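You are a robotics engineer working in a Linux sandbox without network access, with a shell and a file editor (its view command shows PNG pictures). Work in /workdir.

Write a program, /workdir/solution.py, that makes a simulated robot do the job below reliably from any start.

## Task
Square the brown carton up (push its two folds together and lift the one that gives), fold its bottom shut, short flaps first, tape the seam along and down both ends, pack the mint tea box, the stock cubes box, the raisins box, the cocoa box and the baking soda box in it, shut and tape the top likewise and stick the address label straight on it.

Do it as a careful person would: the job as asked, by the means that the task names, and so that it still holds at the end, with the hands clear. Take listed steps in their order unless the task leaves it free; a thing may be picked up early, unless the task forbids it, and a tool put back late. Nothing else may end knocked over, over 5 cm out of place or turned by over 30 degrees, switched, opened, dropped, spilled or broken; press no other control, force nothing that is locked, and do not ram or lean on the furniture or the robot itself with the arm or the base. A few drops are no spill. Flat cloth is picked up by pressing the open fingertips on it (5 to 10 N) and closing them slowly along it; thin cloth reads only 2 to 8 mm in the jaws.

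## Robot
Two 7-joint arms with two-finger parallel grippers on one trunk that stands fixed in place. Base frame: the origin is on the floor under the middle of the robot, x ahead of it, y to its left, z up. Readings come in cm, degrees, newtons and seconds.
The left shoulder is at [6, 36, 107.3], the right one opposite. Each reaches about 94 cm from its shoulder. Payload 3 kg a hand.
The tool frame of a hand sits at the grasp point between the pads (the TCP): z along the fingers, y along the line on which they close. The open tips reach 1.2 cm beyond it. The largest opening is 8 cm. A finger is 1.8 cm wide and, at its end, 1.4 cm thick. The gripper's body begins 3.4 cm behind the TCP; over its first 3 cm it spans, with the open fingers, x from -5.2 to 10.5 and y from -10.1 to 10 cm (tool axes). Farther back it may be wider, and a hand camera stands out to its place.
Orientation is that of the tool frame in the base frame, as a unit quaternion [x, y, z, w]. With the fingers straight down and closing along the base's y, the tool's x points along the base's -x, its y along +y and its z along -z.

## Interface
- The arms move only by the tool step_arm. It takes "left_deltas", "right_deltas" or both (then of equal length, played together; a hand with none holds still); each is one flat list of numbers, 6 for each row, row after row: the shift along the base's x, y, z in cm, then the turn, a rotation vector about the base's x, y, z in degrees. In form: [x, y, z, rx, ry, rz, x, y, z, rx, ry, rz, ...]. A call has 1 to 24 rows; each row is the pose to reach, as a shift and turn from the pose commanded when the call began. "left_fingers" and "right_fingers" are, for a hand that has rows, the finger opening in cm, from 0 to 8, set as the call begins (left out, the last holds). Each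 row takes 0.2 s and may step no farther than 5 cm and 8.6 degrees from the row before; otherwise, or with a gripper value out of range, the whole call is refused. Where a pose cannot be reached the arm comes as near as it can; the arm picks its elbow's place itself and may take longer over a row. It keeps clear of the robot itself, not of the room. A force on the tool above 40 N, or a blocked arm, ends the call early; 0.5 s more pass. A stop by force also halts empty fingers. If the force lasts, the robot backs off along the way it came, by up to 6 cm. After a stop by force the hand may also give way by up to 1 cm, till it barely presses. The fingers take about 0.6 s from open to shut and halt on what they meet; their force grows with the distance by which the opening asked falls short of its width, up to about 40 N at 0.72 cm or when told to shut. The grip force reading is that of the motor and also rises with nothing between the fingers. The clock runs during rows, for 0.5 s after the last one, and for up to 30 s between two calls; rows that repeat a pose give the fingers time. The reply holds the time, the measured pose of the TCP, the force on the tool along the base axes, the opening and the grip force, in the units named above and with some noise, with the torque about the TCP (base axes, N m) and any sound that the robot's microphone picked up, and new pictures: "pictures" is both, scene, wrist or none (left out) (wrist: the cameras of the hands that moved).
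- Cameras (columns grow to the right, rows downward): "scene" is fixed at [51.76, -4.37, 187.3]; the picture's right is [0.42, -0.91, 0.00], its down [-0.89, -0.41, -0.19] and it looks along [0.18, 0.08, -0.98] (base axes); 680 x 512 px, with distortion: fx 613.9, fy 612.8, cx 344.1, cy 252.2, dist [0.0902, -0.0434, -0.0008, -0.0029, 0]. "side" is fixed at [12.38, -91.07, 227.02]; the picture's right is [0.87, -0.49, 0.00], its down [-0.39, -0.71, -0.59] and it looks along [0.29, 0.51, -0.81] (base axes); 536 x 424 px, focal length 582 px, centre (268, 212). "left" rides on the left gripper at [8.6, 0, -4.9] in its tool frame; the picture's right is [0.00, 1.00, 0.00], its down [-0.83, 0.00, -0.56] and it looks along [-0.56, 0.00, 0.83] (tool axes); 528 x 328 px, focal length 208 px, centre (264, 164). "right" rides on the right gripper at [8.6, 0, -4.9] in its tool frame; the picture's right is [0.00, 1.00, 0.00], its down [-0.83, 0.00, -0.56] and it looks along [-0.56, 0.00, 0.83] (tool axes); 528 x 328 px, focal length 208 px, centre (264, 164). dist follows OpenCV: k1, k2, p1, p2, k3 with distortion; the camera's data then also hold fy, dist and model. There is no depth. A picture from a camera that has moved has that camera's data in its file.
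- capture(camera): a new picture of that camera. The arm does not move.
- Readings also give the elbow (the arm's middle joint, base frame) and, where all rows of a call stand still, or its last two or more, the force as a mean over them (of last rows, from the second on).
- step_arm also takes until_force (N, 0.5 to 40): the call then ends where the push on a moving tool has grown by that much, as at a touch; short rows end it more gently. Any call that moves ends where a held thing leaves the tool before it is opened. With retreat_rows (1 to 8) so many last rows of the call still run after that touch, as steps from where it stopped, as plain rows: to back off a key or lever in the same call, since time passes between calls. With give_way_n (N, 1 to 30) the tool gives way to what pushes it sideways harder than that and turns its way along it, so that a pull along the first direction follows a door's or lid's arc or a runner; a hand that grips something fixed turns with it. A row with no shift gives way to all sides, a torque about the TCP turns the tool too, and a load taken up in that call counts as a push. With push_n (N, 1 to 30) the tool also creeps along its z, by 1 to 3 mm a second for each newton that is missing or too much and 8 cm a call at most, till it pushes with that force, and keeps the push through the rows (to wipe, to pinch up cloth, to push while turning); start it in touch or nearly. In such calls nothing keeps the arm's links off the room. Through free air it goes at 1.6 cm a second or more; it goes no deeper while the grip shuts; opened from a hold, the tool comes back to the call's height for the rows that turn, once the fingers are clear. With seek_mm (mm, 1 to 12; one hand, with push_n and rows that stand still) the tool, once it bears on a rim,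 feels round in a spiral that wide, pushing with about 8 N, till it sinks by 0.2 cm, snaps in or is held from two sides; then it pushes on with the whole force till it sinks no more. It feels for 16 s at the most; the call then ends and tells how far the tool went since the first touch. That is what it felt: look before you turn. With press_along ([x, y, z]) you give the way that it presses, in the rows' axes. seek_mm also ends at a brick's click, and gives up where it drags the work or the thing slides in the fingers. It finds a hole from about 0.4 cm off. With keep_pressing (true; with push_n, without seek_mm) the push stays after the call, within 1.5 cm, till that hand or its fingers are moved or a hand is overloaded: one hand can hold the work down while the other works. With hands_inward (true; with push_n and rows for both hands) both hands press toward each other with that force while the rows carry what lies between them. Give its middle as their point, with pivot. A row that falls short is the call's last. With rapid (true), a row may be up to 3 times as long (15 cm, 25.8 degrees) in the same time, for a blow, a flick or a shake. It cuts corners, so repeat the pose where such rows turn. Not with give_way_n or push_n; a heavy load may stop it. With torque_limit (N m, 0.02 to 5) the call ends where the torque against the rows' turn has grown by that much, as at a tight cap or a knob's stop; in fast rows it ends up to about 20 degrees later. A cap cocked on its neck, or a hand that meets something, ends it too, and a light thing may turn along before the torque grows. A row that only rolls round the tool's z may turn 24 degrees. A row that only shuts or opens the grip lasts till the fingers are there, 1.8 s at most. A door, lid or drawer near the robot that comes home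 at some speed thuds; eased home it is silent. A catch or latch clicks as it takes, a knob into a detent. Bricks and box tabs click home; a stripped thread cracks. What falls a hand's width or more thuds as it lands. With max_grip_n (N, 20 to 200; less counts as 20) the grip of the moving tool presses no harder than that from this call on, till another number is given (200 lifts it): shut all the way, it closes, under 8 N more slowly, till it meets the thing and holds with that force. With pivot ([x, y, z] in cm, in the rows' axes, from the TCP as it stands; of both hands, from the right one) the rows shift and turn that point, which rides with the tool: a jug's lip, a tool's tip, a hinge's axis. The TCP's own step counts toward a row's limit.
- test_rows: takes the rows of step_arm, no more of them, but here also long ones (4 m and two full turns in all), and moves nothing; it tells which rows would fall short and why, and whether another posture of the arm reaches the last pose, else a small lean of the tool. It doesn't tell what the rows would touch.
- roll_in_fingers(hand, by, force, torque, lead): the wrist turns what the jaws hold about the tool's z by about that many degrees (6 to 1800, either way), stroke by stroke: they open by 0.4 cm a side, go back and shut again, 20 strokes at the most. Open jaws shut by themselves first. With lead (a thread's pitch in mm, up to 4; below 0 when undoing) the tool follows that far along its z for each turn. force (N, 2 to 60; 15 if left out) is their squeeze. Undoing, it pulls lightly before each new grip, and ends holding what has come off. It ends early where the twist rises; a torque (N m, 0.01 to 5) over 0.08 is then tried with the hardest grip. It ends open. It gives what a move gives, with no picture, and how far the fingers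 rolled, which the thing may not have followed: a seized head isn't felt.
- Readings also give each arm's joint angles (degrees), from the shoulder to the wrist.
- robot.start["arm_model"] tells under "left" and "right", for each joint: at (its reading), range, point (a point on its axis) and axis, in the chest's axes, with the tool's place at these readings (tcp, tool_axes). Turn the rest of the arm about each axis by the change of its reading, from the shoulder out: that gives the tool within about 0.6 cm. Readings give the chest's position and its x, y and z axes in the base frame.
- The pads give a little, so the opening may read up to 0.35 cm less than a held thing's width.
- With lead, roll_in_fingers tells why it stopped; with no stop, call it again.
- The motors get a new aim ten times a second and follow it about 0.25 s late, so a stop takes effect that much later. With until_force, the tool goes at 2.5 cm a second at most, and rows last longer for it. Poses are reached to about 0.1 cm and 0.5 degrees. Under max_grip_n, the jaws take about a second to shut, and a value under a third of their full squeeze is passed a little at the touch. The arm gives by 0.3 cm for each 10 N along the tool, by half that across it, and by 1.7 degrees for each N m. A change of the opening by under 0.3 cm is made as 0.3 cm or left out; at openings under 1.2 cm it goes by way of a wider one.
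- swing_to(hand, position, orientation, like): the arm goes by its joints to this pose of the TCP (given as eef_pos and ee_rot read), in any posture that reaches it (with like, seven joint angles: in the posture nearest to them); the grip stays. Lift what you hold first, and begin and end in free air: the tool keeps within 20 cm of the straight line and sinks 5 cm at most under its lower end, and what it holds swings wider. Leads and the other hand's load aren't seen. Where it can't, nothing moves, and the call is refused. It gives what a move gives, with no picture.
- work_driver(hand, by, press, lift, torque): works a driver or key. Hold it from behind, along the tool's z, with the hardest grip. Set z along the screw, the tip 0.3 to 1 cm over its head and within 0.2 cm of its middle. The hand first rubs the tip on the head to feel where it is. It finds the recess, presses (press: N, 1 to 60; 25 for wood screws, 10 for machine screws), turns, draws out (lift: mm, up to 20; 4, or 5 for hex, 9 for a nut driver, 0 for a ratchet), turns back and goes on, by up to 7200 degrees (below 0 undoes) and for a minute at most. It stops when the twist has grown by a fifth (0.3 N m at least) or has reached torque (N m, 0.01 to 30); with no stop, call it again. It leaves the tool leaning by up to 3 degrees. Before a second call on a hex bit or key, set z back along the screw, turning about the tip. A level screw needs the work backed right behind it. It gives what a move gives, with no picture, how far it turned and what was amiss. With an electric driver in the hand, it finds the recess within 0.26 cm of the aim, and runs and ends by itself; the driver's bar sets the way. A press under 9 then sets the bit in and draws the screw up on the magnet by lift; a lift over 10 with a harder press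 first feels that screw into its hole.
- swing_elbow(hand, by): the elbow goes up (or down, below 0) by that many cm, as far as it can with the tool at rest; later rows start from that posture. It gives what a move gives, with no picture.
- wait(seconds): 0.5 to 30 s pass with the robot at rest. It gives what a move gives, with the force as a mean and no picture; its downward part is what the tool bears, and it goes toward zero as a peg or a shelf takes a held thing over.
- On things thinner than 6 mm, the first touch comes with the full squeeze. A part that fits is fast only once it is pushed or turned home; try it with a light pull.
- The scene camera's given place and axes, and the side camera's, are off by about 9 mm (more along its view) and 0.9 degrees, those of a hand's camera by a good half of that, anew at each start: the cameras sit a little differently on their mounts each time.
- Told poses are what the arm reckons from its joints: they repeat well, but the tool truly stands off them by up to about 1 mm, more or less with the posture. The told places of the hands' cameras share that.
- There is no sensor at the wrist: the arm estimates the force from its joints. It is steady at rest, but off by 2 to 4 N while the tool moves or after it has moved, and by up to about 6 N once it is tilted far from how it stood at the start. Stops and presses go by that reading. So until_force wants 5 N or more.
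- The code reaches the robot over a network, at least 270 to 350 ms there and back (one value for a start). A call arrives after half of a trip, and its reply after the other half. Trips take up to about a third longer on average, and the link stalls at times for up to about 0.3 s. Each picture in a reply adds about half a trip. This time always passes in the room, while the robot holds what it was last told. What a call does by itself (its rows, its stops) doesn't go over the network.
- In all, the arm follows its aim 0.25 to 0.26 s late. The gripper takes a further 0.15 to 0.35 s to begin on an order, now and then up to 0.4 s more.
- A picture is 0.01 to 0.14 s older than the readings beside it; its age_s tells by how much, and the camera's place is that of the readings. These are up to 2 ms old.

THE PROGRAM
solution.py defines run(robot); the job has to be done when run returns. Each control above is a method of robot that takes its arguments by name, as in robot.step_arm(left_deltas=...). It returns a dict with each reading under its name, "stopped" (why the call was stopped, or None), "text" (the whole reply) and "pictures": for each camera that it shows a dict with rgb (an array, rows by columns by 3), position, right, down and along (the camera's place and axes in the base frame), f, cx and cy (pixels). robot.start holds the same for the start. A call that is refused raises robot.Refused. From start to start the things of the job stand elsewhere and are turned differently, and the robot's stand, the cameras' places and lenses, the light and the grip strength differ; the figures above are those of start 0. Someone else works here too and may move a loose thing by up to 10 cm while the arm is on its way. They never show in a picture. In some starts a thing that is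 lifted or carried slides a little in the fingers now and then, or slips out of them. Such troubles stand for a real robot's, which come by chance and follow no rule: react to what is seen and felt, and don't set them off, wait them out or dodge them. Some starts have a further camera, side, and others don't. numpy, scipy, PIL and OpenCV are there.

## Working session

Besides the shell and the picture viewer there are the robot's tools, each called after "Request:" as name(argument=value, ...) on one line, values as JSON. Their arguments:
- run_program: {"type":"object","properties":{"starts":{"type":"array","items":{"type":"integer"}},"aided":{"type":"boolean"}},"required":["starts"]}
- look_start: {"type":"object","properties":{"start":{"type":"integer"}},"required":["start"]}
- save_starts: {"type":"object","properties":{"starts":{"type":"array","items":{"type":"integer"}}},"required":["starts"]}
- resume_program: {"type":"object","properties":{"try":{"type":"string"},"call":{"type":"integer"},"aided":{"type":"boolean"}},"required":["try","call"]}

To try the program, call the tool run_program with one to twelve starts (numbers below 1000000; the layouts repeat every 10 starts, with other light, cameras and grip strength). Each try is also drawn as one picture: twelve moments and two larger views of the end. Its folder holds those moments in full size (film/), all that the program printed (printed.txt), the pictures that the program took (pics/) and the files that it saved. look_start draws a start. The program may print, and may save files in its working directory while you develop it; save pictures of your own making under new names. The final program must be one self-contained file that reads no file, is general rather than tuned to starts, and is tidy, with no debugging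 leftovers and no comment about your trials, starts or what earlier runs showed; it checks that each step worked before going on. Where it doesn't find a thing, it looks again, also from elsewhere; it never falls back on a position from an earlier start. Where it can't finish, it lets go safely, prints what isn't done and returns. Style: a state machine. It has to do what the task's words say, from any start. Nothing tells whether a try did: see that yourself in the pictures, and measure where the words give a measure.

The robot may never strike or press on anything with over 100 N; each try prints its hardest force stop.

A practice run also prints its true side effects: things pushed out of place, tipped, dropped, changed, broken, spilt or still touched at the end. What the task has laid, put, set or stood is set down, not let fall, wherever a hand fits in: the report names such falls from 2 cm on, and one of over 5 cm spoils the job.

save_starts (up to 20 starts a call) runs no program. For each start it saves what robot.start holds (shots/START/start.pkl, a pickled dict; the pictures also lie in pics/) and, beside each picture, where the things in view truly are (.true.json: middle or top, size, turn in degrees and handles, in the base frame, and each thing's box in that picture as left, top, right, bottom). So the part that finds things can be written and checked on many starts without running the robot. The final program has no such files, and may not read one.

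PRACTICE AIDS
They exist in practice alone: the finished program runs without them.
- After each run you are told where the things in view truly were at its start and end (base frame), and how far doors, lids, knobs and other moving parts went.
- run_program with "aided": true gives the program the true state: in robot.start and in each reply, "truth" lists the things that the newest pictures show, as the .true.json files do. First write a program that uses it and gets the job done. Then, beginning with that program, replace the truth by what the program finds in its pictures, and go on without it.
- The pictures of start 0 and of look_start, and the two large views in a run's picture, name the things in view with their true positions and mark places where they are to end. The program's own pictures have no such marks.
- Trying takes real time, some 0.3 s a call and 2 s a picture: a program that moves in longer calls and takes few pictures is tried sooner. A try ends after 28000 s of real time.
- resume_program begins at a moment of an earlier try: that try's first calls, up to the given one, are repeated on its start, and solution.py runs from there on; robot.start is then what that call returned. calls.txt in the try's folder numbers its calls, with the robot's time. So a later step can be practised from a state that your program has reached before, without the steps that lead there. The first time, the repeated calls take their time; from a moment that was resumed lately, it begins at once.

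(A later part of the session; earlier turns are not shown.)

Request:
run_program(starts=[40,41,42,43,44,45,46,47,48,49], aided=true)

```text
start 40: the program ran to its end; ended at 543 s after 184 calls; force stops 0; side effects: none; picture: runs/098_start40/film.png
truly, at the start (base frame, cm): brown carton middle [72.5, 9.3, 74.2], turned -103.0 degrees; mint tea box middle [76.3, 29.6, 76.0], turned 160.0 degrees; brown carton inside top [68.2, 10.3, 81.8], turned -103.0 degrees; stock cubes box middle [65.1, 37.7, 75.3], turned 131.0 degrees; raisins box middle [93.8, 38.0, 75.6], turned -46.0 degrees; cocoa box middle [76.9, 38.8, 76.0], turned 24.0 degrees; baking soda box middle [88.9, 29.0, 75.5], turned 17.0 degrees; address label middle [62.3, -39.7, 81.5], turned -101.0 degrees; brown carton back bottom flap middle [60.5, -3.4, 75.1], turned to 0.0 degrees (shut 90.0, open 0.0); brown carton right bottom flap middle [60.1, -6.9, 74.4], turned to -0.0 degrees (shut 90.0, open 0.0); brown carton left bottom flap middle [65.0, 14.6, 74.8], turned to 0.0 degrees (shut 90.0, open 0.0); brown carton front bottom flap middle [63.8, 11.2, 74.2], turned to 0.0 degrees (shut 90.0, open 0.0); brown carton back wall middle [69.1, -5.4, 75.1], turned to 178.0 degrees (shut 90.0, open 0.0); brown carton right wall middle [68.4, -8.8, 74.4], turned to 2.0 degrees (shut 90.0, open 0.0)
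truly, at the end (base frame, cm): brown carton middle [67.8, 6.1, 86.6], turned 172.0 degrees; mint tea box middle [74.3, 30.7, 76.0], turned -179.0 degrees; brown carton inside top [66.7, -1.5, 91.1], turned 172.0 degrees; stock cubes box middle [65.1, 37.7, 75.3], turned 131.0 degrees; raisins box middle [93.8, 38.0, 75.6], turned -46.0 degrees; cocoa box middle [76.9, 38.8, 76.0], turned 24.0 degrees; baking soda box middle [88.9, 29.0, 75.5], turned 17.0 degrees; address label middle [62.3, -39.7, 81.5], turned -101.0 degrees; label feeder middle [64.9, -40.1, 77.7], turned -101.0 degrees; brown carton back bottom flap middle [65.4, -6.1, 94.1], turned to 50.6 degrees (shut 90.0, open 0.0); brown carton back wall middle [64.9, -9.0, 86.6], turned to 92.6 degrees (shut 90.0, open 0.0); brown carton right bottom flap middle [59.1, -0.5, 91.0], turned to 94.4 degrees (shut 90.0, open 0.0); brown carton right wall middle [55.3, 0.2, 86.6], turned to 87.4 degrees (shut 90.0, open 0.0)
truly, parts that move: brown carton back bottom flap turns from 90 (shut) to 0 (open) degrees: 0 at the start, -2.3 to 87.9 on the way, 50.6 at the end; brown carton right bottom flap turns from 90 (shut) to 0 (open) degrees: -0 at the start, -0 to 156.1 on the way, 94.4 at the end; brown carton left bottom flap turns from 90 (shut) to 0 (open) degrees: 0 at the start, 0 to 152.3 on the way, 92 at the end; brown carton front bottom flap turns from 90 (shut) to 0 (open) degrees: 0 at the start, -1.5 to 87.8 on the way, 50.5 at the end; brown carton back wall turns from 90 (shut) to 0 (open) degrees: 178 at the start, 45 to 178 on the way, 92.6 at the end; brown carton right wall turns from 90 (shut) to 0 (open) degrees: 2 at the start, 2 to 135 on the way, 87.4 at the end; brown carton right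 top flap turns from 90 (shut) to 0 (open) degrees: -0 at the start, -0 to -0 on the way, -0 at the end; brown carton back top flap turns from 90 (shut) to 0 (open) degrees: 0 at the start, 0 to 1.3 on the way, 1.3 at the end
start_tape: a move ended early: stopped in row 23 (right hand): the held thing left the tool; the commanded pose is now the measured one
find_gun: the tape gun cannot be reached
find_gun: the tape gun cannot be reached
find_gun: the tape gun cannot be reached
find_gun: the tape gun cannot be reached
find_gun: the tape gun cannot be reached
find_gun: the tape gun cannot be reached
find_gun: the tape gun cannot be reached
Not done: tape its bottom; pack the boxes; fold its top shut; tape its top; stick the label on

start 41: the program ran to its end; ended at 1023 s after 500 calls; force stops 0; side effects: lp label is still touched; picture: runs/098_start41/film.png
truly, at the start (base frame, cm): brown carton middle [71.0, 15.5, 74.2], turned -90.0 degrees; mint tea box middle [83.2, 30.3, 76.0], turned 168.0 degrees; brown carton inside top [66.5, 15.5, 81.8], turned -90.0 degrees; stock cubes box middle [59.7, 45.1, 75.3], turned 111.0 degrees; raisins box middle [69.4, 36.4, 75.6], turned 167.0 degrees; cocoa box middle [82.6, 39.1, 76.0], turned 175.0 degrees; baking soda box middle [89.3, 21.3, 75.5], turned -49.0 degrees; address label middle [74.1, -33.5, 81.5], turned -95.0 degrees; green tape gun middle [70.5, -17.2, 76.9], turned -7.0 degrees; brown carton right bottom flap middle [62.5, -3.0, 74.4], turned to -0.0 degrees (shut 90.0, open 0.0); brown carton back wall middle [71.0, 0.5, 75.1], turned to 178.0 degrees (shut 90.0, open 0.0); label feeder middle [76.7, -33.7, 77.7], turned -95.0 degrees; brown carton back bottom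 flap middle [62.1, 0.5, 75.1], turned to 0.0 degrees (shut 90.0, open 0.0); brown carton back top flap middle [79.9, 0.5, 75.1], turned to 0.0 degrees (shut 90.0, open 0.0); brown carton left bottom flap middle [62.5, 19.0, 74.8], turned to 0.0 degrees (shut 90.0, open 0.0); brown carton front bottom flap middle [62.1, 15.5, 74.2], turned to 0.0 degrees (shut 90.0, open 0.0)
truly, at the end (base frame, cm): brown carton middle [62.4, 12.0, 79.2], turned -12.0 degrees; mint tea box middle [62.0, 8.3, 76.3], turned -102.0 degrees; brown carton inside top [60.8, 4.5, 74.8], turned -12.0 degrees; stock cubes box middle [60.4, 0.6, 75.6], turned -102.0 degrees; raisins box middle [60.3, 0.4, 78.5], turned -102.0 degrees; cocoa box middle [62.0, 8.3, 80.3], turned -102.0 degrees; baking soda box middle [60.2, 0.4, 81.6], turned 78.0 degrees; address label middle [68.5, -33.0, 95.7], turned -95.0 degrees; label feeder middle [76.7, -33.7, 77.7], turned -95.0 degrees; green tape gun middle [71.1, -17.4, 76.9], turned -6.0 degrees; yellow ramekin middle [61.0, -48.0, 75.6], turned -90.0 degrees; yellow ramekin middle [77.0, -46.5, 75.6], turned -90.0 degrees; blue dessert bowl middle [69.5, -56.5, 76.6], turned -90.0 degrees; drawer peg middle [59.0, -61.9, 78.9], turned -90.0 degrees; brown carton back wall middle [59.9, -3.1, 79.2], turned to 92.5 degrees (shut 90.0, open 0.0); brown carton back top flap middle [60.7, 0.6, 84.3], turned to 90.3 degrees (shut 90.0, open 0.0)
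truly, parts that move: brown carton right bottom flap turns from 90 (shut) to 0 (open) degrees: -0 at the start, -0 to 153.2 on the way, 89.8 at the end; brown carton back wall turns from 90 (shut) to 0 (open) degrees: 178 at the start, 45 to 178 on the way, 92.5 at the end; brown carton back bottom flap turns from 90 (shut) to 0 (open) degrees: 0 at the start, -2.2 to 90.4 on the way, 90 at the end; brown carton back top flap turns from 90 (shut) to 0 (open) degrees: 0 at the start, -85.1 to 90.4 on the way, 90.3 at the end; brown carton left bottom flap turns from 90 (shut) to 0 (open) degrees: 0 at the start, 0 to 153.8 on the way, 89.8 at the end; brown carton front bottom flap turns from 90 (shut) to 0 (open) degrees: 0 at the start, -1.4 to 90.4 on the way, 90 at the end; brown carton left wall turns from 90 (shut) to 0 (open) degrees: 2 at the start, 2 to 135 on the way, 87.5 at the end; brown carton right wall turns from 90 (shut) to 0 (open) degrees: 2 at the start, 2 to 135 on the way, 87.5 at the end
pack: a move ended early: stopped in row 5 (left hand): the held thing left the tool; the commanded pose is now the measured one
pack: the fingers do not get round the baking soda box
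take_label: a move ended early: out of reach
recover: a swing ended early: refused: it found no way there; nothing moved
recover: a swing ended early: refused: it found no way there; nothing moved
recover: a swing ended early: refused: it found no way there; nothing moved
recover: a swing ended early: refused: it found no way there; nothing moved
recover: a swing ended early: refused: it found no way there; nothing moved
recover: a swing ended early: refused: it found no way there; nothing moved
The hands are not clear of the work.
Not done: stick the label on

start 42: the program ran to its end; ended at 1493 s after 732 calls; force stops 0; side effects: lp label on the floor; picture: runs/098_start42/film.png
truly, at the start (base frame, cm): brown carton middle [67.9, -2.0, 74.2], turned -70.0 degrees; mint tea box middle [75.6, 26.7, 76.0], turned -86.0 degrees; brown carton inside top [63.7, -3.5, 81.8], turned -70.0 degrees; stock cubes box middle [63.5, 16.4, 75.3], turned -5.0 degrees; raisins box middle [65.0, 30.9, 75.6], turned 44.0 degrees; cocoa box middle [92.5, 30.8, 76.0], turned 11.0 degrees; baking soda box middle [88.5, 19.9, 75.5], turned 106.0 degrees; address label middle [65.4, -49.0, 81.5], turned -90.0 degrees; brown carton back bottom flap middle [64.6, -19.1, 75.1], turned to 0.0 degrees (shut 90.0, open 0.0); brown carton back wall middle [73.0, -16.1, 75.1], turned to 178.0 degrees (shut 90.0, open 0.0); brown carton front bottom flap middle [59.5, -5.0, 74.2], turned to 0.0 degrees (shut 90.0, open 0.0); green tape gun middle [78.1, -33.3, 76.9], turned -2.0 degrees; brown carton left bottom flap middle [58.7, -1.6, 74.8], turned to 0.0 degrees (shut 90.0, open 0.0); brown carton back top flap middle [81.3, -13.0, 75.1], turned to 0.0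 degrees (shut 90.0, open 0.0); brown carton left wall middle [66.7, 1.3, 74.8], turned to 2.0 degrees (shut 90.0, open 0.0); label feeder middle [68.0, -49.0, 77.7], turned -90.0 degrees
truly, at the end (base frame, cm): brown carton middle [67.3, 6.6, 79.2], turned -12.0 degrees; mint tea box middle [66.8, 2.9, 76.3], turned -102.0 degrees; brown carton inside top [65.6, -0.9, 74.8], turned -12.0 degrees; stock cubes box middle [65.1, -4.7, 75.6], turned 78.0 degrees; raisins box middle [65.1, -5.0, 78.5], turned 78.0 degrees; cocoa box middle [66.8, 2.8, 80.3], turned 78.0 degrees; baking soda box middle [65.1, -5.1, 81.6], turned -102.0 degrees; address label middle [32.0, -41.3, 0.1], turned -87.0 degrees
truly, parts that move: brown carton back bottom flap turns from 90 (shut) to 0 (open) degrees: 0 at the start, -2.4 to 90.4 on the way, 90 at the end; brown carton back wall turns from 90 (shut) to 0 (open) degrees: 178 at the start, 45 to 178 on the way, 92.5 at the end; brown carton front bottom flap turns from 90 (shut) to 0 (open) degrees: 0 at the start, -1.4 to 90.4 on the way, 90 at the end; brown carton left bottom flap turns from 90 (shut) to 0 (open) degrees: 0 at the start, 0 to 152.6 on the way, 89.7 at the end; brown carton back top flap turns from 90 (shut) to 0 (open) degrees: 0 at the start, -84.3 to 90.4 on the way, 90.4 at the end; brown carton left wall turns from 90 (shut) to 0 (open) degrees: 2 at the start, 2 to 135 on the way, 87.5 at the end; brown carton left top flap turns from 90 (shut) to 0 (open) degrees: 0 at the start, -37.5 to 157.4 on the way, 95.1 at the end; brown carton front top flap turns from 90 (shut) to 0 (open) degrees: 0 at the start, -84.4 to 90.4 on the way, 90.4 at the end
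take_label: a move ended early: stopped in row 1 (right hand): the held thing left the tool; the commanded pose is now the measured one
take_label: a move ended early: out of reach
recover: a swing ended early: refused: it found no way there; nothing moved
take_label: the label is still on its feeder
take_label: the label is still on its feeder
take_label: the label is still on its feeder
take_label: the label is still on its feeder
Not done: stick the label on

start 43: the program ran to its end; ended at 1015 s after 432 calls; force stops 0; side effects: none; picture: runs/098_start43/film.png
truly, at the start (base frame, cm): brown carton middle [71.0, 20.5, 74.2], turned -90.0 degrees; mint tea box middle [57.7, 35.3, 76.0], turned -165.0 degrees; brown carton inside top [66.5, 20.5, 81.8], turned -90.0 degrees; stock cubes box middle [62.7, 50.3, 75.3], turned -129.0 degrees; raisins box middle [88.7, 26.0, 75.6], turned -89.0 degrees; cocoa box middle [69.6, 39.8, 76.0], turned -124.0 degrees; baking soda box middle [84.0, 48.5, 75.5], turned -159.0 degrees; address label middle [61.5, -28.0, 81.5], turned -90.0 degrees; brown carton back bottom flap middle [62.1, 5.5, 75.1], turned to 0.0 degrees (shut 90.0, open 0.0); brown carton right bottom flap middle [62.5, 2.0, 74.4], turned to -0.0 degrees (shut 90.0, open 0.0); brown carton back wall middle [71.0, 5.5, 75.1], turned to 178.0 degrees (shut 90.0, open 0.0); brown carton left bottom flap middle [62.5, 24.0, 74.8], turned to 0.0 degrees (shut 90.0, open 0.0); green tape gun middle [72.9, -14.5, 76.9], turned 0.0 degrees; brown carton back top flap middle [79.9, 5.5, 75.1], turned to 0.0 degrees (shut 90.0, open 0.0); brown carton front bottom flap middle [62.1, 20.5, 74.2], turned to 0.0 degrees (shut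 90.0, open 0.0); brown carton left wall middle [71.0, 24.0, 74.8], turned to 2.0 degrees (shut 90.0, open 0.0)
truly, at the end (base frame, cm): brown carton middle [62.1, 2.6, 79.3], turned -3.0 degrees; mint tea box middle [62.2, -1.1, 76.4], turned -93.0 degrees; brown carton inside top [61.7, -5.0, 74.8], turned -3.0 degrees; stock cubes box middle [61.7, -8.6, 75.6], turned -92.0 degrees; raisins box middle [61.6, -8.9, 78.5], turned 87.0 degrees; cocoa box middle [62.0, -1.2, 80.4], turned 87.0 degrees; baking soda box middle [61.6, -8.9, 81.6], turned 87.0 degrees; address label middle [61.5, -28.0, 81.5], turned -90.0 degrees; brown carton back top flap middle [62.1, -11.4, 87.9], turned to 21.0 degrees (shut 90.0, open 0.0); label feeder middle [64.1, -28.0, 77.7], turned -90.0 degrees; yellow ramekin middle [61.0, -43.0, 75.6], turned -90.0 degrees; brown carton left top flap middle [54.7, -4.6, 83.3], turned to 98.9 degrees (shut 90.0, open 0.0); drawer peg middle [59.0, -56.9, 78.9], turned -90.0 degrees; brown carton left wall middle [50.9, -4.6, 79.3], turned to 87.4 degrees (shut 90.0, open 0.0); brown carton back wall middle [62.0, -12.7, 79.2], turned to 92.6 degrees (shut 90.0, open 0.0); brown carton front top flap middle [62.2, 5.7, 86.6], turned to -53.2 degrees (shut 90.0, open 0.0)
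truly, parts that move: brown carton back bottom flap turns from 90 (shut) to 0 (open) degrees: 0 at the start, -2.3 to 90.4 on the way, 89.9 at the end; brown carton right bottom flap turns from 90 (shut) to 0 (open) degrees: -0 at the start, -0 to 156.5 on the way, 90.7 at the end; brown carton back wall turns from 90 (shut) to 0 (open) degrees: 178 at the start, 45 to 178 on the way, 92.6 at the end; brown carton left bottom flap turns from 90 (shut) to 0 (open) degrees: 0 at the start, 0 to 151.6 on the way, 89.7 at the end; brown carton back top flap turns from 90 (shut) to 0 (open) degrees: 0 at the start, -84.5 to 58.3 on the way, 21 at the end; brown carton front bottom flap turns from 90 (shut) to 0 (open) degrees: 0 at the start, -1.4 to 90.4 on the way, 89.9 at the end; brown carton left wall turns from 90 (shut) to 0 (open) degrees: 2 at the start, 2 to 135 on the way, 87.4 at the end; brown carton right wall turns from 90 (shut) to 0 (open) degrees: 2 at the start, 2 to 135 on the way, 87.4 at the end
fold_long_flaps: a move ended early: stopped in row 22 (left hand): the force on the tool changed by as much as was asked; the commanded pose now lies on the row's line, as far along as the tool got
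fold_long_flaps: a move ended early: stopped in row 19 (left hand): the force on the tool changed by as much as was asked; the commanded pose now lies on the row's line, as far along as the tool got
fold_long_flaps: a move ended early: stopped in row 15 (left hand): the force on the tool changed by as much as was asked; the commanded pose now lies on the row's line, as far along as the tool got
fold_long_flaps: a move ended early: stopped in row 7 (left hand): the force on the tool changed by as much as was asked; the commanded pose now lies on the row's line, as far along as the tool got
fold_long_flaps: a move ended early: stopped in row 15 (left hand): the force on the tool changed by as much as was asked; the commanded pose now lies on the row's line, as far along as the tool got
fold_long_flaps: a move ended early: stopped in row 7 (left hand): the force on the tool changed by as much as was asked; the commanded pose now lies on the row's line, as far along as the tool got
fold_long_flaps: a move ended early: stopped in row 12 (left hand): the force on the tool changed by as much as was asked; the commanded pose now lies on the row's line, as far along as the tool got
Not done: fold its top shut; tape its top; stick the label on

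start 44: the program ran to its end; ended at 1815 s after 803 calls; force stops 0; side effects: lp label on the floor; picture: runs/098_start44/film.png
truly, at the start (base frame, cm): brown carton middle [65.6, 15.8, 74.2], turned -94.0 degrees; mint tea box middle [86.2, 22.9, 76.0], turned 31.0 degrees; brown carton inside top [61.2, 16.1, 81.8], turned -94.0 degrees; stock cubes box middle [67.4, 44.1, 75.3], turned -78.0 degrees; raisins box middle [84.2, 9.3, 75.6], turned 16.0 degrees; cocoa box middle [78.7, 45.8, 76.0], turned -113.0 degrees; baking soda box middle [91.5, 34.9, 75.5], turned -95.0 degrees; address label middle [61.5, -33.0, 81.5], turned -90.0 degrees; brown carton back bottom flap middle [55.6, 1.5, 75.1], turned to 0.0 degrees (shut 90.0, open 0.0); brown carton back wall middle [64.5, 0.8, 75.1], turned to 178.0 degrees (shut 90.0, open 0.0); brown carton front bottom flap middle [56.8, 16.5, 74.2], turned to 0.0 degrees (shut 90.0, open 0.0); brown carton back top flap middle [73.4, 0.2, 75.1], turned to 0.0 degrees (shut 90.0, open 0.0); brown carton left bottom flap middle [57.4, 19.9, 74.8], turned to 0.0 degrees (shut 90.0, open 0.0); brown carton left wall middle [65.9, 19.3, 74.8], turned to 2.0 degrees (shut 90.0, open 0.0); green tape gun middle [72.9, -19.5, 76.9], turned 0.0 degrees; brown carton front top flap middle [74.5, 15.1, 74.2], turned to 0.0 degrees (shut 90.0, open 0.0)
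truly, at the end (base frame, cm): brown carton middle [64.1, 7.2, 79.2], turned -8.0 degrees; mint tea box middle [63.7, 3.5, 76.3], turned 82.0 degrees; brown carton inside top [63.0, -0.4, 74.8], turned -8.0 degrees; stock cubes box middle [62.6, -4.1, 75.6], turned 82.0 degrees; raisins box middle [62.6, -4.4, 78.5], turned 82.0 degrees; cocoa box middle [63.7, 3.5, 80.3], turned -98.0 degrees; baking soda box middle [62.5, -4.5, 81.6], turned 81.0 degrees; address label middle [36.2, -52.4, 0.0], turned 125.0 degrees; label feeder middle [64.1, -33.0, 77.7], turned -90.0 degrees; yellow ramekin middle [61.0, -48.0, 75.6], turned -90.0 degrees; brown carton left top flap middle [56.1, 0.8, 83.6], turned to 95.4 degrees (shut 90.0, open 0.0); drawer peg middle [59.0, -61.9, 78.9], turned -90.0 degrees
truly, parts that move: brown carton back bottom flap turns from 90 (shut) to 0 (open) degrees: 0 at the start, -2.6 to 90.4 on the way, 90 at the end; brown carton back wall turns from 90 (shut) to 0 (open) degrees: 178 at the start, 45 to 178 on the way, 92.5 at the end; brown carton front bottom flap turns from 90 (shut) to 0 (open) degrees: 0 at the start, -1.4 to 90.4 on the way, 90 at the end; brown carton back top flap turns from 90 (shut) to 0 (open) degrees: 0 at the start, -84.2 to 90.4 on the way, 90.3 at the end; brown carton left bottom flap turns from 90 (shut) to 0 (open) degrees: 0 at the start, 0 to 151.7 on the way, 89.7 at the end; brown carton left wall turns from 90 (shut) to 0 (open) degrees: 2 at the start, 2 to 135 on the way, 87.5 at the end; brown carton front top flap turns from 90 (shut) to 0 (open) degrees: 0 at the start, -84.4 to 90.4 on the way, 90.4 at the end; brown carton right bottom flap turns from 90 (shut) to 0 (open) degrees: -0 at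 the start, -0 to 155.7 on the way, 91 at the end
pack: a move ended early: stopped in row 6 (left hand): the held thing left the tool; the commanded pose is now the measured one
take_label: a move ended early: out of reach
Not done: stick the label on

start 45: the program ran to its end; ended at 977 s after 495 calls; force stops 0; side effects: lp label is still touched; picture: runs/098_start45/film.png
truly, at the start (base frame, cm): brown carton middle [71.0, 10.5, 74.2], turned -90.0 degrees; mint tea box middle [62.8, 29.2, 76.0], turned 9.0 degrees; brown carton inside top [66.5, 10.5, 81.8], turned -90.0 degrees; stock cubes box middle [54.2, 34.7, 75.3], turned 86.0 degrees; raisins box middle [75.8, 28.9, 75.6], turned 68.0 degrees; cocoa box middle [81.0, 42.4, 76.0], turned 73.0 degrees; baking soda box middle [87.4, 31.5, 75.5], turned -64.0 degrees; address label middle [61.5, -38.0, 81.5], turned -90.0 degrees; brown carton back bottom flap middle [62.1, -4.5, 75.1], turned to 0.0 degrees (shut 90.0, open 0.0); brown carton right bottom flap middle [62.5, -8.0, 74.4], turned to -0.0 degrees (shut 90.0, open 0.0); brown carton back wall middle [71.0, -4.5, 75.1], turned to 178.0 degrees (shut 90.0, open 0.0); brown carton front bottom flap middle [62.1, 10.5, 74.2], turned to 0.0 degrees (shut 90.0, open 0.0); brown carton left bottom flap middle [62.5, 14.0, 74.8], turned to 0.0 degrees (shut 90.0, open 0.0); green tape gun middle [72.9, -24.5, 76.9], turned 0.0 degrees; brown carton left wall middle [71.0, 14.0, 74.8], turned to 2.0 degrees (shut 90.0, open 0.0); brown carton back top flap middle [79.9, -4.5, 75.1], turned to 0.0 degrees (shut 90.0, open 0.0)
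truly, at the end (base frame, cm): brown carton middle [65.1, 6.5, 79.2], turned -12.0 degrees; mint tea box middle [64.7, 2.7, 76.3], turned -102.0 degrees; stock cubes box middle [63.2, -4.9, 75.6], turned -101.0 degrees; raisins box middle [63.1, -5.2, 78.5], turned 78.0 degrees; cocoa box middle [64.7, 2.7, 80.3], turned 78.0 degrees; baking soda box middle [63.2, -5.3, 81.6], turned -102.0 degrees; address label middle [56.1, -38.1, 94.1], turned -90.0 degrees; label feeder middle [64.1, -38.0, 77.7], turned -90.0 degrees; yellow ramekin middle [61.0, -53.0, 75.6], turned -90.0 degrees; green tape gun middle [73.7, -24.3, 76.9], turned 1.0 degrees; yellow ramekin middle [77.0, -51.5, 75.6], turned -90.0 degrees; blue dessert bowl middle [69.5, -61.5, 76.6], turned -90.0 degrees; brown carton back wall middle [62.7, -8.7, 79.2], turned to 92.6 degrees (shut 90.0, open 0.0); brown carton back top flap middle [63.4, -5.0, 84.3], turned to 90.2 degrees (shut 90.0, open 0.0); brown carton left top flap middle [56.7, 0.5, 83.7], turned to 93.6 degrees (shut 90.0, open 0.0); brown carton back bottom flap middle [63.4, -5.0, 74.2], turned to 90.0 degrees (shut 90.0, open 0.0)
truly, parts that move: brown carton back bottom flap turns from 90 (shut) to 0 (open) degrees: 0 at the start, -2.4 to 90.5 on the way, 90 at the end; brown carton right bottom flap turns from 90 (shut) to 0 (open) degrees: -0 at the start, -0 to 158.8 on the way, 92.8 at the end; brown carton back wall turns from 90 (shut) to 0 (open) degrees: 178 at the start, 45 to 178 on the way, 92.6 at the end; brown carton front bottom flap turns from 90 (shut) to 0 (open) degrees: 0 at the start, -1.4 to 90.4 on the way, 90 at the end; brown carton left bottom flap turns from 90 (shut) to 0 (open) degrees: 0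 at the start, 0 to 151.2 on the way, 89.7 at the end; brown carton left wall turns from 90 (shut) to 0 (open) degrees: 2 at the start, 2 to 135 on the way, 87.4 at the end; brown carton back top flap turns from 90 (shut) to 0 (open) degrees: 0 at the start, -84.4 to 90.4 on the way, 90.2 at the end; brown carton right wall turns from 90 (shut) to 0 (open) degrees: 2 at the start, 2 to 135 on the way, 87.4 at the end
take_label: a move ended early: out of reach
recover: a swing ended early: refused: it found no way there; nothing moved
recover: a swing ended early: refused: it found no way there; nothing moved
recover: a swing ended early: refused: it found no way there; nothing moved
recover: a swing ended early: refused: it found no way there; nothing moved
recover: a swing ended early: refused: it found no way there; nothing moved
recover: a swing ended early: refused: it found no way there; nothing moved
The hands are not clear of the work.
Not done: stick the label on

start 46: the program ran to its end; ended at 1539 s after 679 calls; force stops 0; side effects: lp label is still touched; picture: runs/098_start46/film.png
truly, at the start (base frame, cm): brown carton middle [64.7, 11.6, 74.2], turned -82.0 degrees; mint tea box middle [60.7, 31.1, 76.0], turned 122.0 degrees; brown carton inside top [60.3, 11.0, 81.8], turned -82.0 degrees; stock cubes box middle [58.1, 41.6, 75.3], turned -165.0 degrees; raisins box middle [73.4, 32.3, 75.6], turned 95.0 degrees; cocoa box middle [70.2, 41.3, 76.0], turned -153.0 degrees; baking soda box middle [86.9, 29.4, 75.5], turned 37.0 degrees; address label middle [63.2, -39.3, 81.5], turned -84.0 degrees; green tape gun middle [69.1, -23.8, 76.9], turned -1.0 degrees; brown carton back wall middle [66.9, -3.2, 75.1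], turned to 178.0 degrees (shut 90.0, open 0.0); brown carton back bottom flap middle [58.1, -4.5, 75.1], turned to 0.0 degrees (shut 90.0, open 0.0); brown carton back top flap middle [75.6, -1.9, 75.1], turned to 0.0 degrees (shut 90.0, open 0.0); label feeder middle [65.8, -39.1, 77.7], turned -84.0 degrees; brown carton front bottom flap middle [55.9, 10.4, 74.2], turned to 0.0 degrees (shut 90.0, open 0.0); brown carton left bottom flap middle [55.8, 13.9, 74.8], turned to 0.0 degrees (shut 90.0, open 0.0); brown carton left wall middle [64.2, 15.1, 74.8], turned to 2.0 degrees (shut 90.0, open 0.0)
truly, at the end (base frame, cm): brown carton middle [65.5, 5.9, 79.2], turned -8.0 degrees; mint tea box middle [65.3, 2.2, 76.3], turned 82.0 degrees; brown carton inside top [64.4, -1.7, 74.8], turned -8.0 degrees; stock cubes box middle [64.1, -5.6, 75.6], turned -99.0 degrees; raisins box middle [64.1, -5.8, 78.5], turned -99.0 degrees; cocoa box middle [65.3, 2.2, 80.3], turned 82.0 degrees; baking soda box middle [64.0, -5.9, 81.6], turned -99.0 degrees; address label middle [36.6, -32.3, 99.6], turned -162.0 degrees; label feeder middle [65.8, -39.1, 77.7], turned -84.0 degrees; yellow ramekin middle [61.0, -53.0, 75.6], turned -90.0 degrees
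truly, parts that move: brown carton back wall turns from 90 (shut) to 0 (open) degrees: 178 at the start, 45 to 178 on the way, 92.5 at the end; brown carton back bottom flap turns from 90 (shut) to 0 (open) degrees: 0 at the start, -2.3 to 90.5 on the way, 90 at the end; brown carton back top flap turns from 90 (shut) to 0 (open) degrees: 0 at the start, -84.9 to 90.4 on the way, 90.4 at the end; brown carton front bottom flap turns from 90 (shut) to 0 (open) degrees: 0 at the start, -1.4 to 90.4 on the way, 90 at the end; brown carton left bottom flap turns from 90 (shut) to 0 (open) degrees: 0 at the start, 0 to 152.2 on the way, 89.7 at the end; brown carton left wall turns from 90 (shut) to 0 (open) degrees: 2 at the start, 2 to 135 on the way, 87.5 at the end; brown carton right bottom flap turns from 90 (shut) to 0 (open) degrees: -0 at the start, -0 to 158 on the way, 92.5 at the end; brown carton right wall turns from 90 (shut) to 0 (open) degrees: 2 at the start, 2 to 135 on the way, 87.5 at the end
take_label: a move ended early: out of reach
Not done: stick the label on

start 47: the program ran to its end; ended at 1155 s after 473 calls; force stops 0; side effects: none; picture: runs/098_start47/film.png
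truly, at the start (base frame, cm): brown carton middle [68.4, 10.9, 74.2], turned -78.0 degrees; mint tea box middle [63.6, 31.1, 76.0], turned 95.0 degrees; brown carton inside top [64.0, 10.0, 81.8], turned -78.0 degrees; stock cubes box middle [92.8, 29.0, 75.3], turned 89.0 degrees; raisins box middle [77.1, 30.0, 75.6], turned 73.0 degrees; cocoa box middle [74.3, 39.8, 76.0], turned -95.0 degrees; baking soda box middle [92.9, 38.8, 75.5], turned -155.0 degrees; address label middle [66.5, -39.2, 81.5], turned -99.0 degrees; brown carton back bottom flap middle [62.7, -5.6, 75.1], turned to 0.0 degrees (shut 90.0, open 0.0); brown carton front bottom flap middle [59.7, 9.1, 74.2], turned to 0.0 degrees (shut 90.0, open 0.0); brown carton left bottom flap middle [59.3, 12.6, 74.8], turned to 0.0 degrees (shut 90.0, open 0.0); brown carton back wall middle [71.4, -3.8, 75.1], turned to 178.0 degrees (shut 90.0, open 0.0); brown carton left wall middle [67.7, 14.3, 74.8], turned to 2.0 degrees (shut 90.0, open 0.0); brown carton back top flap middle [80.1, -2.0, 75.1], turned to 0.0 degrees (shut 90.0, open 0.0); brown carton left top flap middle [76.0, 16.1, 74.8], turned to 0.0 degrees (shut 90.0, open 0.0); brown carton front top flap middle [77.1, 12.7, 74.2], turned to 0.0 degrees (shut 90.0, open 0.0)
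truly, at the end (base frame, cm): brown carton middle [64.8, 11.1, 79.2], turned 7.0 degrees; mint tea box middle [65.6, 7.0, 76.4], turned 96.0 degrees; brown carton inside top [65.7, 3.5, 74.8], turned 7.0 degrees; stock cubes box middle [66.7, -0.3, 75.6], turned 97.0 degrees; raisins box middle [66.7, -0.6, 78.5], turned 97.0 degrees; cocoa box middle [65.8, 7.2, 80.3], turned -84.0 degrees; baking soda box middle [66.7, -0.6, 81.6], turned 97.0 degrees; address label middle [66.5, -39.2, 81.5], turned -99.0 degrees; brown carton front top flap middle [65.2, 8.1, 86.6], turned to 53.0 degrees (shut 90.0, open 0.0); label feeder middle [69.1, -39.6, 77.7], turned -99.0 degrees; brown carton left top flap middle [58.7, 2.7, 83.5], turned to 95.5 degrees (shut 90.0, open 0.0)
truly, parts that move: brown carton back bottom flap turns from 90 (shut) to 0 (open) degrees: 0 at the start, -2.3 to 90.4 on the way, 90 at the end; brown carton front bottom flap turns from 90 (shut) to 0 (open) degrees: 0 at the start, -1.5 to 90.4 on the way, 90 at the end; brown carton left bottom flap turns from 90 (shut) to 0 (open) degrees: 0 at the start, 0 to 154.8 on the way, 90.3 at the end; brown carton back wall turns from 90 (shut) to 0 (open) degrees: 178 at the start, 45 to 178 on the way, 92.6 at the end; brown carton left wall turns from 90 (shut) to 0 (open) degrees: 2 at the start, 2 to 135 on the way, 87.4 at the end; brown carton back top flap turns from 90 (shut) to 0 (open) degrees: 0 at the start, -84.9 to 90.2 on the way, 53 at the end; brown carton left top flap turns from 90 (shut) to 0 (open) degrees: 0 at the start, -39.5 to 157.9 on the way, 95.5 at the end; brown carton front top flap turns from 90 (shut) to 0 (open) degrees: 0 at the start, -84.5 to 90.4 on the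 way, 53 at the end
spread_flaps: a move ended early: out of reach
start_tape: the gun has left the fingers
find_gun: the tape gun cannot be reached
find_gun: the tape gun cannot be reached
find_gun: the tape gun cannot be reached
find_gun: the tape gun cannot be reached
find_gun: the tape gun cannot be reached
find_gun: the tape gun cannot be reached
find_gun: the tape gun cannot be reached
Not done: tape its top; stick the label on

start 48: the program ran to its end; ended at 978 s after 472 calls; force stops 0; side effects: lp label is still touched; picture: runs/098_start48/film.png
truly, at the start (base frame, cm): brown carton middle [71.0, 10.5, 74.2], turned -90.0 degrees; mint tea box middle [67.2, 27.9, 76.0], turned 135.0 degrees; brown carton inside top [66.6, 10.5, 81.8], turned -90.0 degrees; stock cubes box middle [90.6, 25.7, 75.3], turned 81.0 degrees; raisins box middle [58.2, 30.1, 75.6], turned -82.0 degrees; cocoa box middle [71.9, 39.6, 76.0], turned -143.0 degrees; baking soda box middle [55.1, 16.6, 75.5], turned 72.0 degrees; address label middle [66.9, -38.9, 81.5], turned -106.0 degrees; brown carton back wall middle [71.0, -4.5, 75.1], turned to 178.0 degrees (shut 90.0, open 0.0); brown carton back bottom flap middle [62.1, -4.5, 75.1], turned to 0.0 degrees (shut 90.0, open 0.0); brown carton left bottom flap middle [62.5, 14.0, 74.8], turned to 0.0 degrees (shut 90.0, open 0.0); green tape gun middle [77.3, -21.5, 76.9], turned -2.0 degrees; brown carton back top flap middle [79.9, -4.5, 75.1], turned to 0.0 degrees (shut 90.0, open 0.0); brown carton left wall middle [71.0, 14.0, 74.8], turned to 2.0 degrees (shut 90.0, open 0.0); brown carton front bottom flap middle [62.1, 10.5, 74.2], turned to 0.0 degrees (shut 90.0, open 0.0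); brown carton left top flap middle [79.5, 14.0, 74.8], turned to 0.0 degrees (shut 90.0, open 0.0)
truly, at the end (base frame, cm): brown carton middle [65.3, 6.8, 79.2], turned -12.0 degrees; mint tea box middle [64.8, 3.1, 76.3], turned 78.0 degrees; brown carton inside top [63.7, -0.8, 74.8], turned -12.0 degrees; stock cubes box middle [63.3, -4.5, 75.6], turned 79.0 degrees; raisins box middle [63.3, -4.8, 78.5], turned 79.0 degrees; cocoa box middle [64.8, 3.1, 80.3], turned 78.0 degrees; baking soda box middle [63.2, -4.8, 81.6], turned -101.0 degrees; address label middle [61.6, -37.4, 95.3], turned -106.0 degrees; label feeder middle [69.3, -39.7, 77.7], turned -106.0 degrees; yellow ramekin middle [61.0, -53.0, 75.6], turned -90.0 degrees; yellow ramekin middle [77.0, -51.5, 75.6], turned -90.0 degrees; brown carton back wall middle [62.8, -8.4, 79.2], turned to 92.6 degrees (shut 90.0, open 0.0); green tape gun middle [77.5, -21.2, 76.9], turned -1.0 degrees; brown carton back top flap middle [63.6, -4.7, 84.3], turned to 90.3 degrees (shut 90.0, open 0.0); blue dessert bowl middle [69.5, -61.5, 76.6], turned -90.0 degrees; drawer peg middle [59.0, -66.9, 78.9], turned -90.0 degrees
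truly, parts that move: brown carton back wall turns from 90 (shut) to 0 (open) degrees: 178 at the start, 45.1 to 178 on the way, 92.6 at the end; brown carton back bottom flap turns from 90 (shut) to 0 (open) degrees: 0 at the start, -2.4 to 90.4 on the way, 90 at the end; brown carton left bottom flap turns from 90 (shut) to 0 (open) degrees: 0 at the start, 0 to 153.9 on the way, 89.9 at the end; brown carton back top flap turns from 90 (shut) to 0 (open) degrees: 0 at the start, -85 to 90.4 on the way, 90.3 at the end; brown carton left wall turns from 90 (shut) to 0 (open) degrees: 2 at the start, 2 to 134.9 on the way, 87.4 at the end; brown carton front bottom flap turns from 90 (shut) to 0 (open) degrees: 0 at the start, -1.4 to 90.4 on the way, 90 at the end; brown carton left top flap turns from 90 (shut) to 0 (open) degrees: 0 at the start, -38.8 to 156.5 on the way, 94.6 at the end; brown carton right wall turns from 90 (shut) to 0 (open) degrees: 2 at the start, 2 to 134.9 on the way, 87.4 at the end
take_label: a move ended early: out of reach
recover: a swing ended early: refused: it found no way there; nothing moved
recover: a swing ended early: refused: it found no way there; nothing moved
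recover: a swing ended early: refused: it found no way there; nothing moved
recover: a swing ended early: refused: it found no way there; nothing moved
recover: a swing ended early: refused: it found no way there; nothing moved
recover: a swing ended early: refused: it found no way there; nothing moved
The hands are not clear of the work.
Not done: stick the label on

start 49: the program ran to its end; ended at 1299 s after 602 calls; force stops 0; side effects: lp label on the floor; picture: runs/098_start49/film.png
truly, at the start (base frame, cm): brown carton middle [71.0, 5.5, 74.2], turned -90.0 degrees; mint tea box middle [88.3, 26.6, 76.0], turned 0.0 degrees; brown carton inside top [66.5, 5.5, 81.8], turned -90.0 degrees; stock cubes box middle [63.3, 37.8, 75.3], turned -98.0 degrees; raisins box middle [73.5, 26.0, 75.6], turned -38.0 degrees; cocoa box middle [83.9, 36.7, 76.0], turned -64.0 degrees; baking soda box middle [89.7, 19.0, 75.5], turned -88.0 degrees; address label middle [61.5, -43.0, 81.5], turned -90.0 degrees; brown carton back bottom flap middle [62.1, -9.5, 75.1], turned to 0.0 degrees (shut 90.0, open 0.0); brown carton right bottom flap middle [62.5, -13.0, 74.4], turned to -0.0 degrees (shut 90.0, open 0.0); brown carton back wall middle [71.0, -9.5, 75.1], turned to 178.0 degrees (shut 90.0, open 0.0); brown carton right wall middle [71.0, -13.0, 74.4], turned to 2.0 degrees (shut 90.0, open 0.0); green tape gun middle [72.9, -29.5, 76.9], turned 0.0 degrees; brown carton back top flap middle [79.9, -9.5, 75.1], turned to 0.0 degrees (shut 90.0, open 0.0); brown carton right top flap middle [79.5, -13.0, 74.4], turned to -0.0 degrees (shut 90.0, open 0.0); brown carton front bottom flap middle [62.1, 5.5, 74.2], turned to 0.0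 degrees (shut 90.0, open 0.0)
truly, at the end (base frame, cm): brown carton middle [65.0, 6.3, 79.2], turned -9.0 degrees; mint tea box middle [64.7, 2.6, 76.3], turned 81.0 degrees; brown carton inside top [63.8, -1.3, 74.8], turned -9.0 degrees; stock cubes box middle [63.4, -5.1, 75.6], turned 81.0 degrees; raisins box middle [63.5, -5.2, 78.5], turned 81.0 degrees; cocoa box middle [64.7, 2.6, 80.3], turned 81.0 degrees; baking soda box middle [63.4, -5.5, 81.6], turned -99.0 degrees; address label middle [35.9, -33.1, 0.0], turned 117.0 degrees; label feeder middle [64.0, -43.0, 77.7], turned -90.0 degrees
truly, parts that move: brown carton back bottom flap turns from 90 (shut) to 0 (open) degrees: 0 at the start, -2.2 to 90.4 on the way, 90 at the end; brown carton right bottom flap turns from 90 (shut) to 0 (open) degrees: -0 at the start, -0 to 151.2 on the way, 89.7 at the end; brown carton back wall turns from 90 (shut) to 0 (open) degrees: 178 at the start, 45 to 178 on the way, 92.6 at the end; brown carton right wall turns from 90 (shut) to 0 (open) degrees: 2 at the start, 2 to 135 on the way, 87.4 at the end; brown carton back top flap turns from 90 (shut) to 0 (open) degrees: 0 at the start, -84.7 to 90.4 on the way, 90.3 at the end; brown carton right top flap turns from 90 (shut) to 0 (open) degrees: -0 at the start, -39.5 to 152 on the way, 91.7 at the end; brown carton front bottom flap turns from 90 (shut) to 0 (open) degrees: 0 at the start, -1.4 to 90.4 on the way, 90 at the end; brown carton left bottom flap turns from 90 (shut) to 0 (open) degrees: 0 at the start, 0 to 155.3 on the way, 90.7 at the end
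pack: a move ended early: stopped in row 5 (left hand): the held thing left the tool; the commanded pose is now the measured one
take_label: a move ended early: stopped in row 1 (right hand): the held thing left the tool; the commanded pose is now the measured one
take_label: a move ended early: out of reach
take_label: a swing ended early: refused: it found no way there; nothing moved
take_label: a swing ended early: refused: it found no way there; nothing moved
take_label: a swing ended early: refused: it found no way there; nothing moved
take_label: a swing ended early: refused: it found no way there; nothing moved
take_label: a swing ended early: refused: it found no way there; nothing moved
Not done: stick the label on
```

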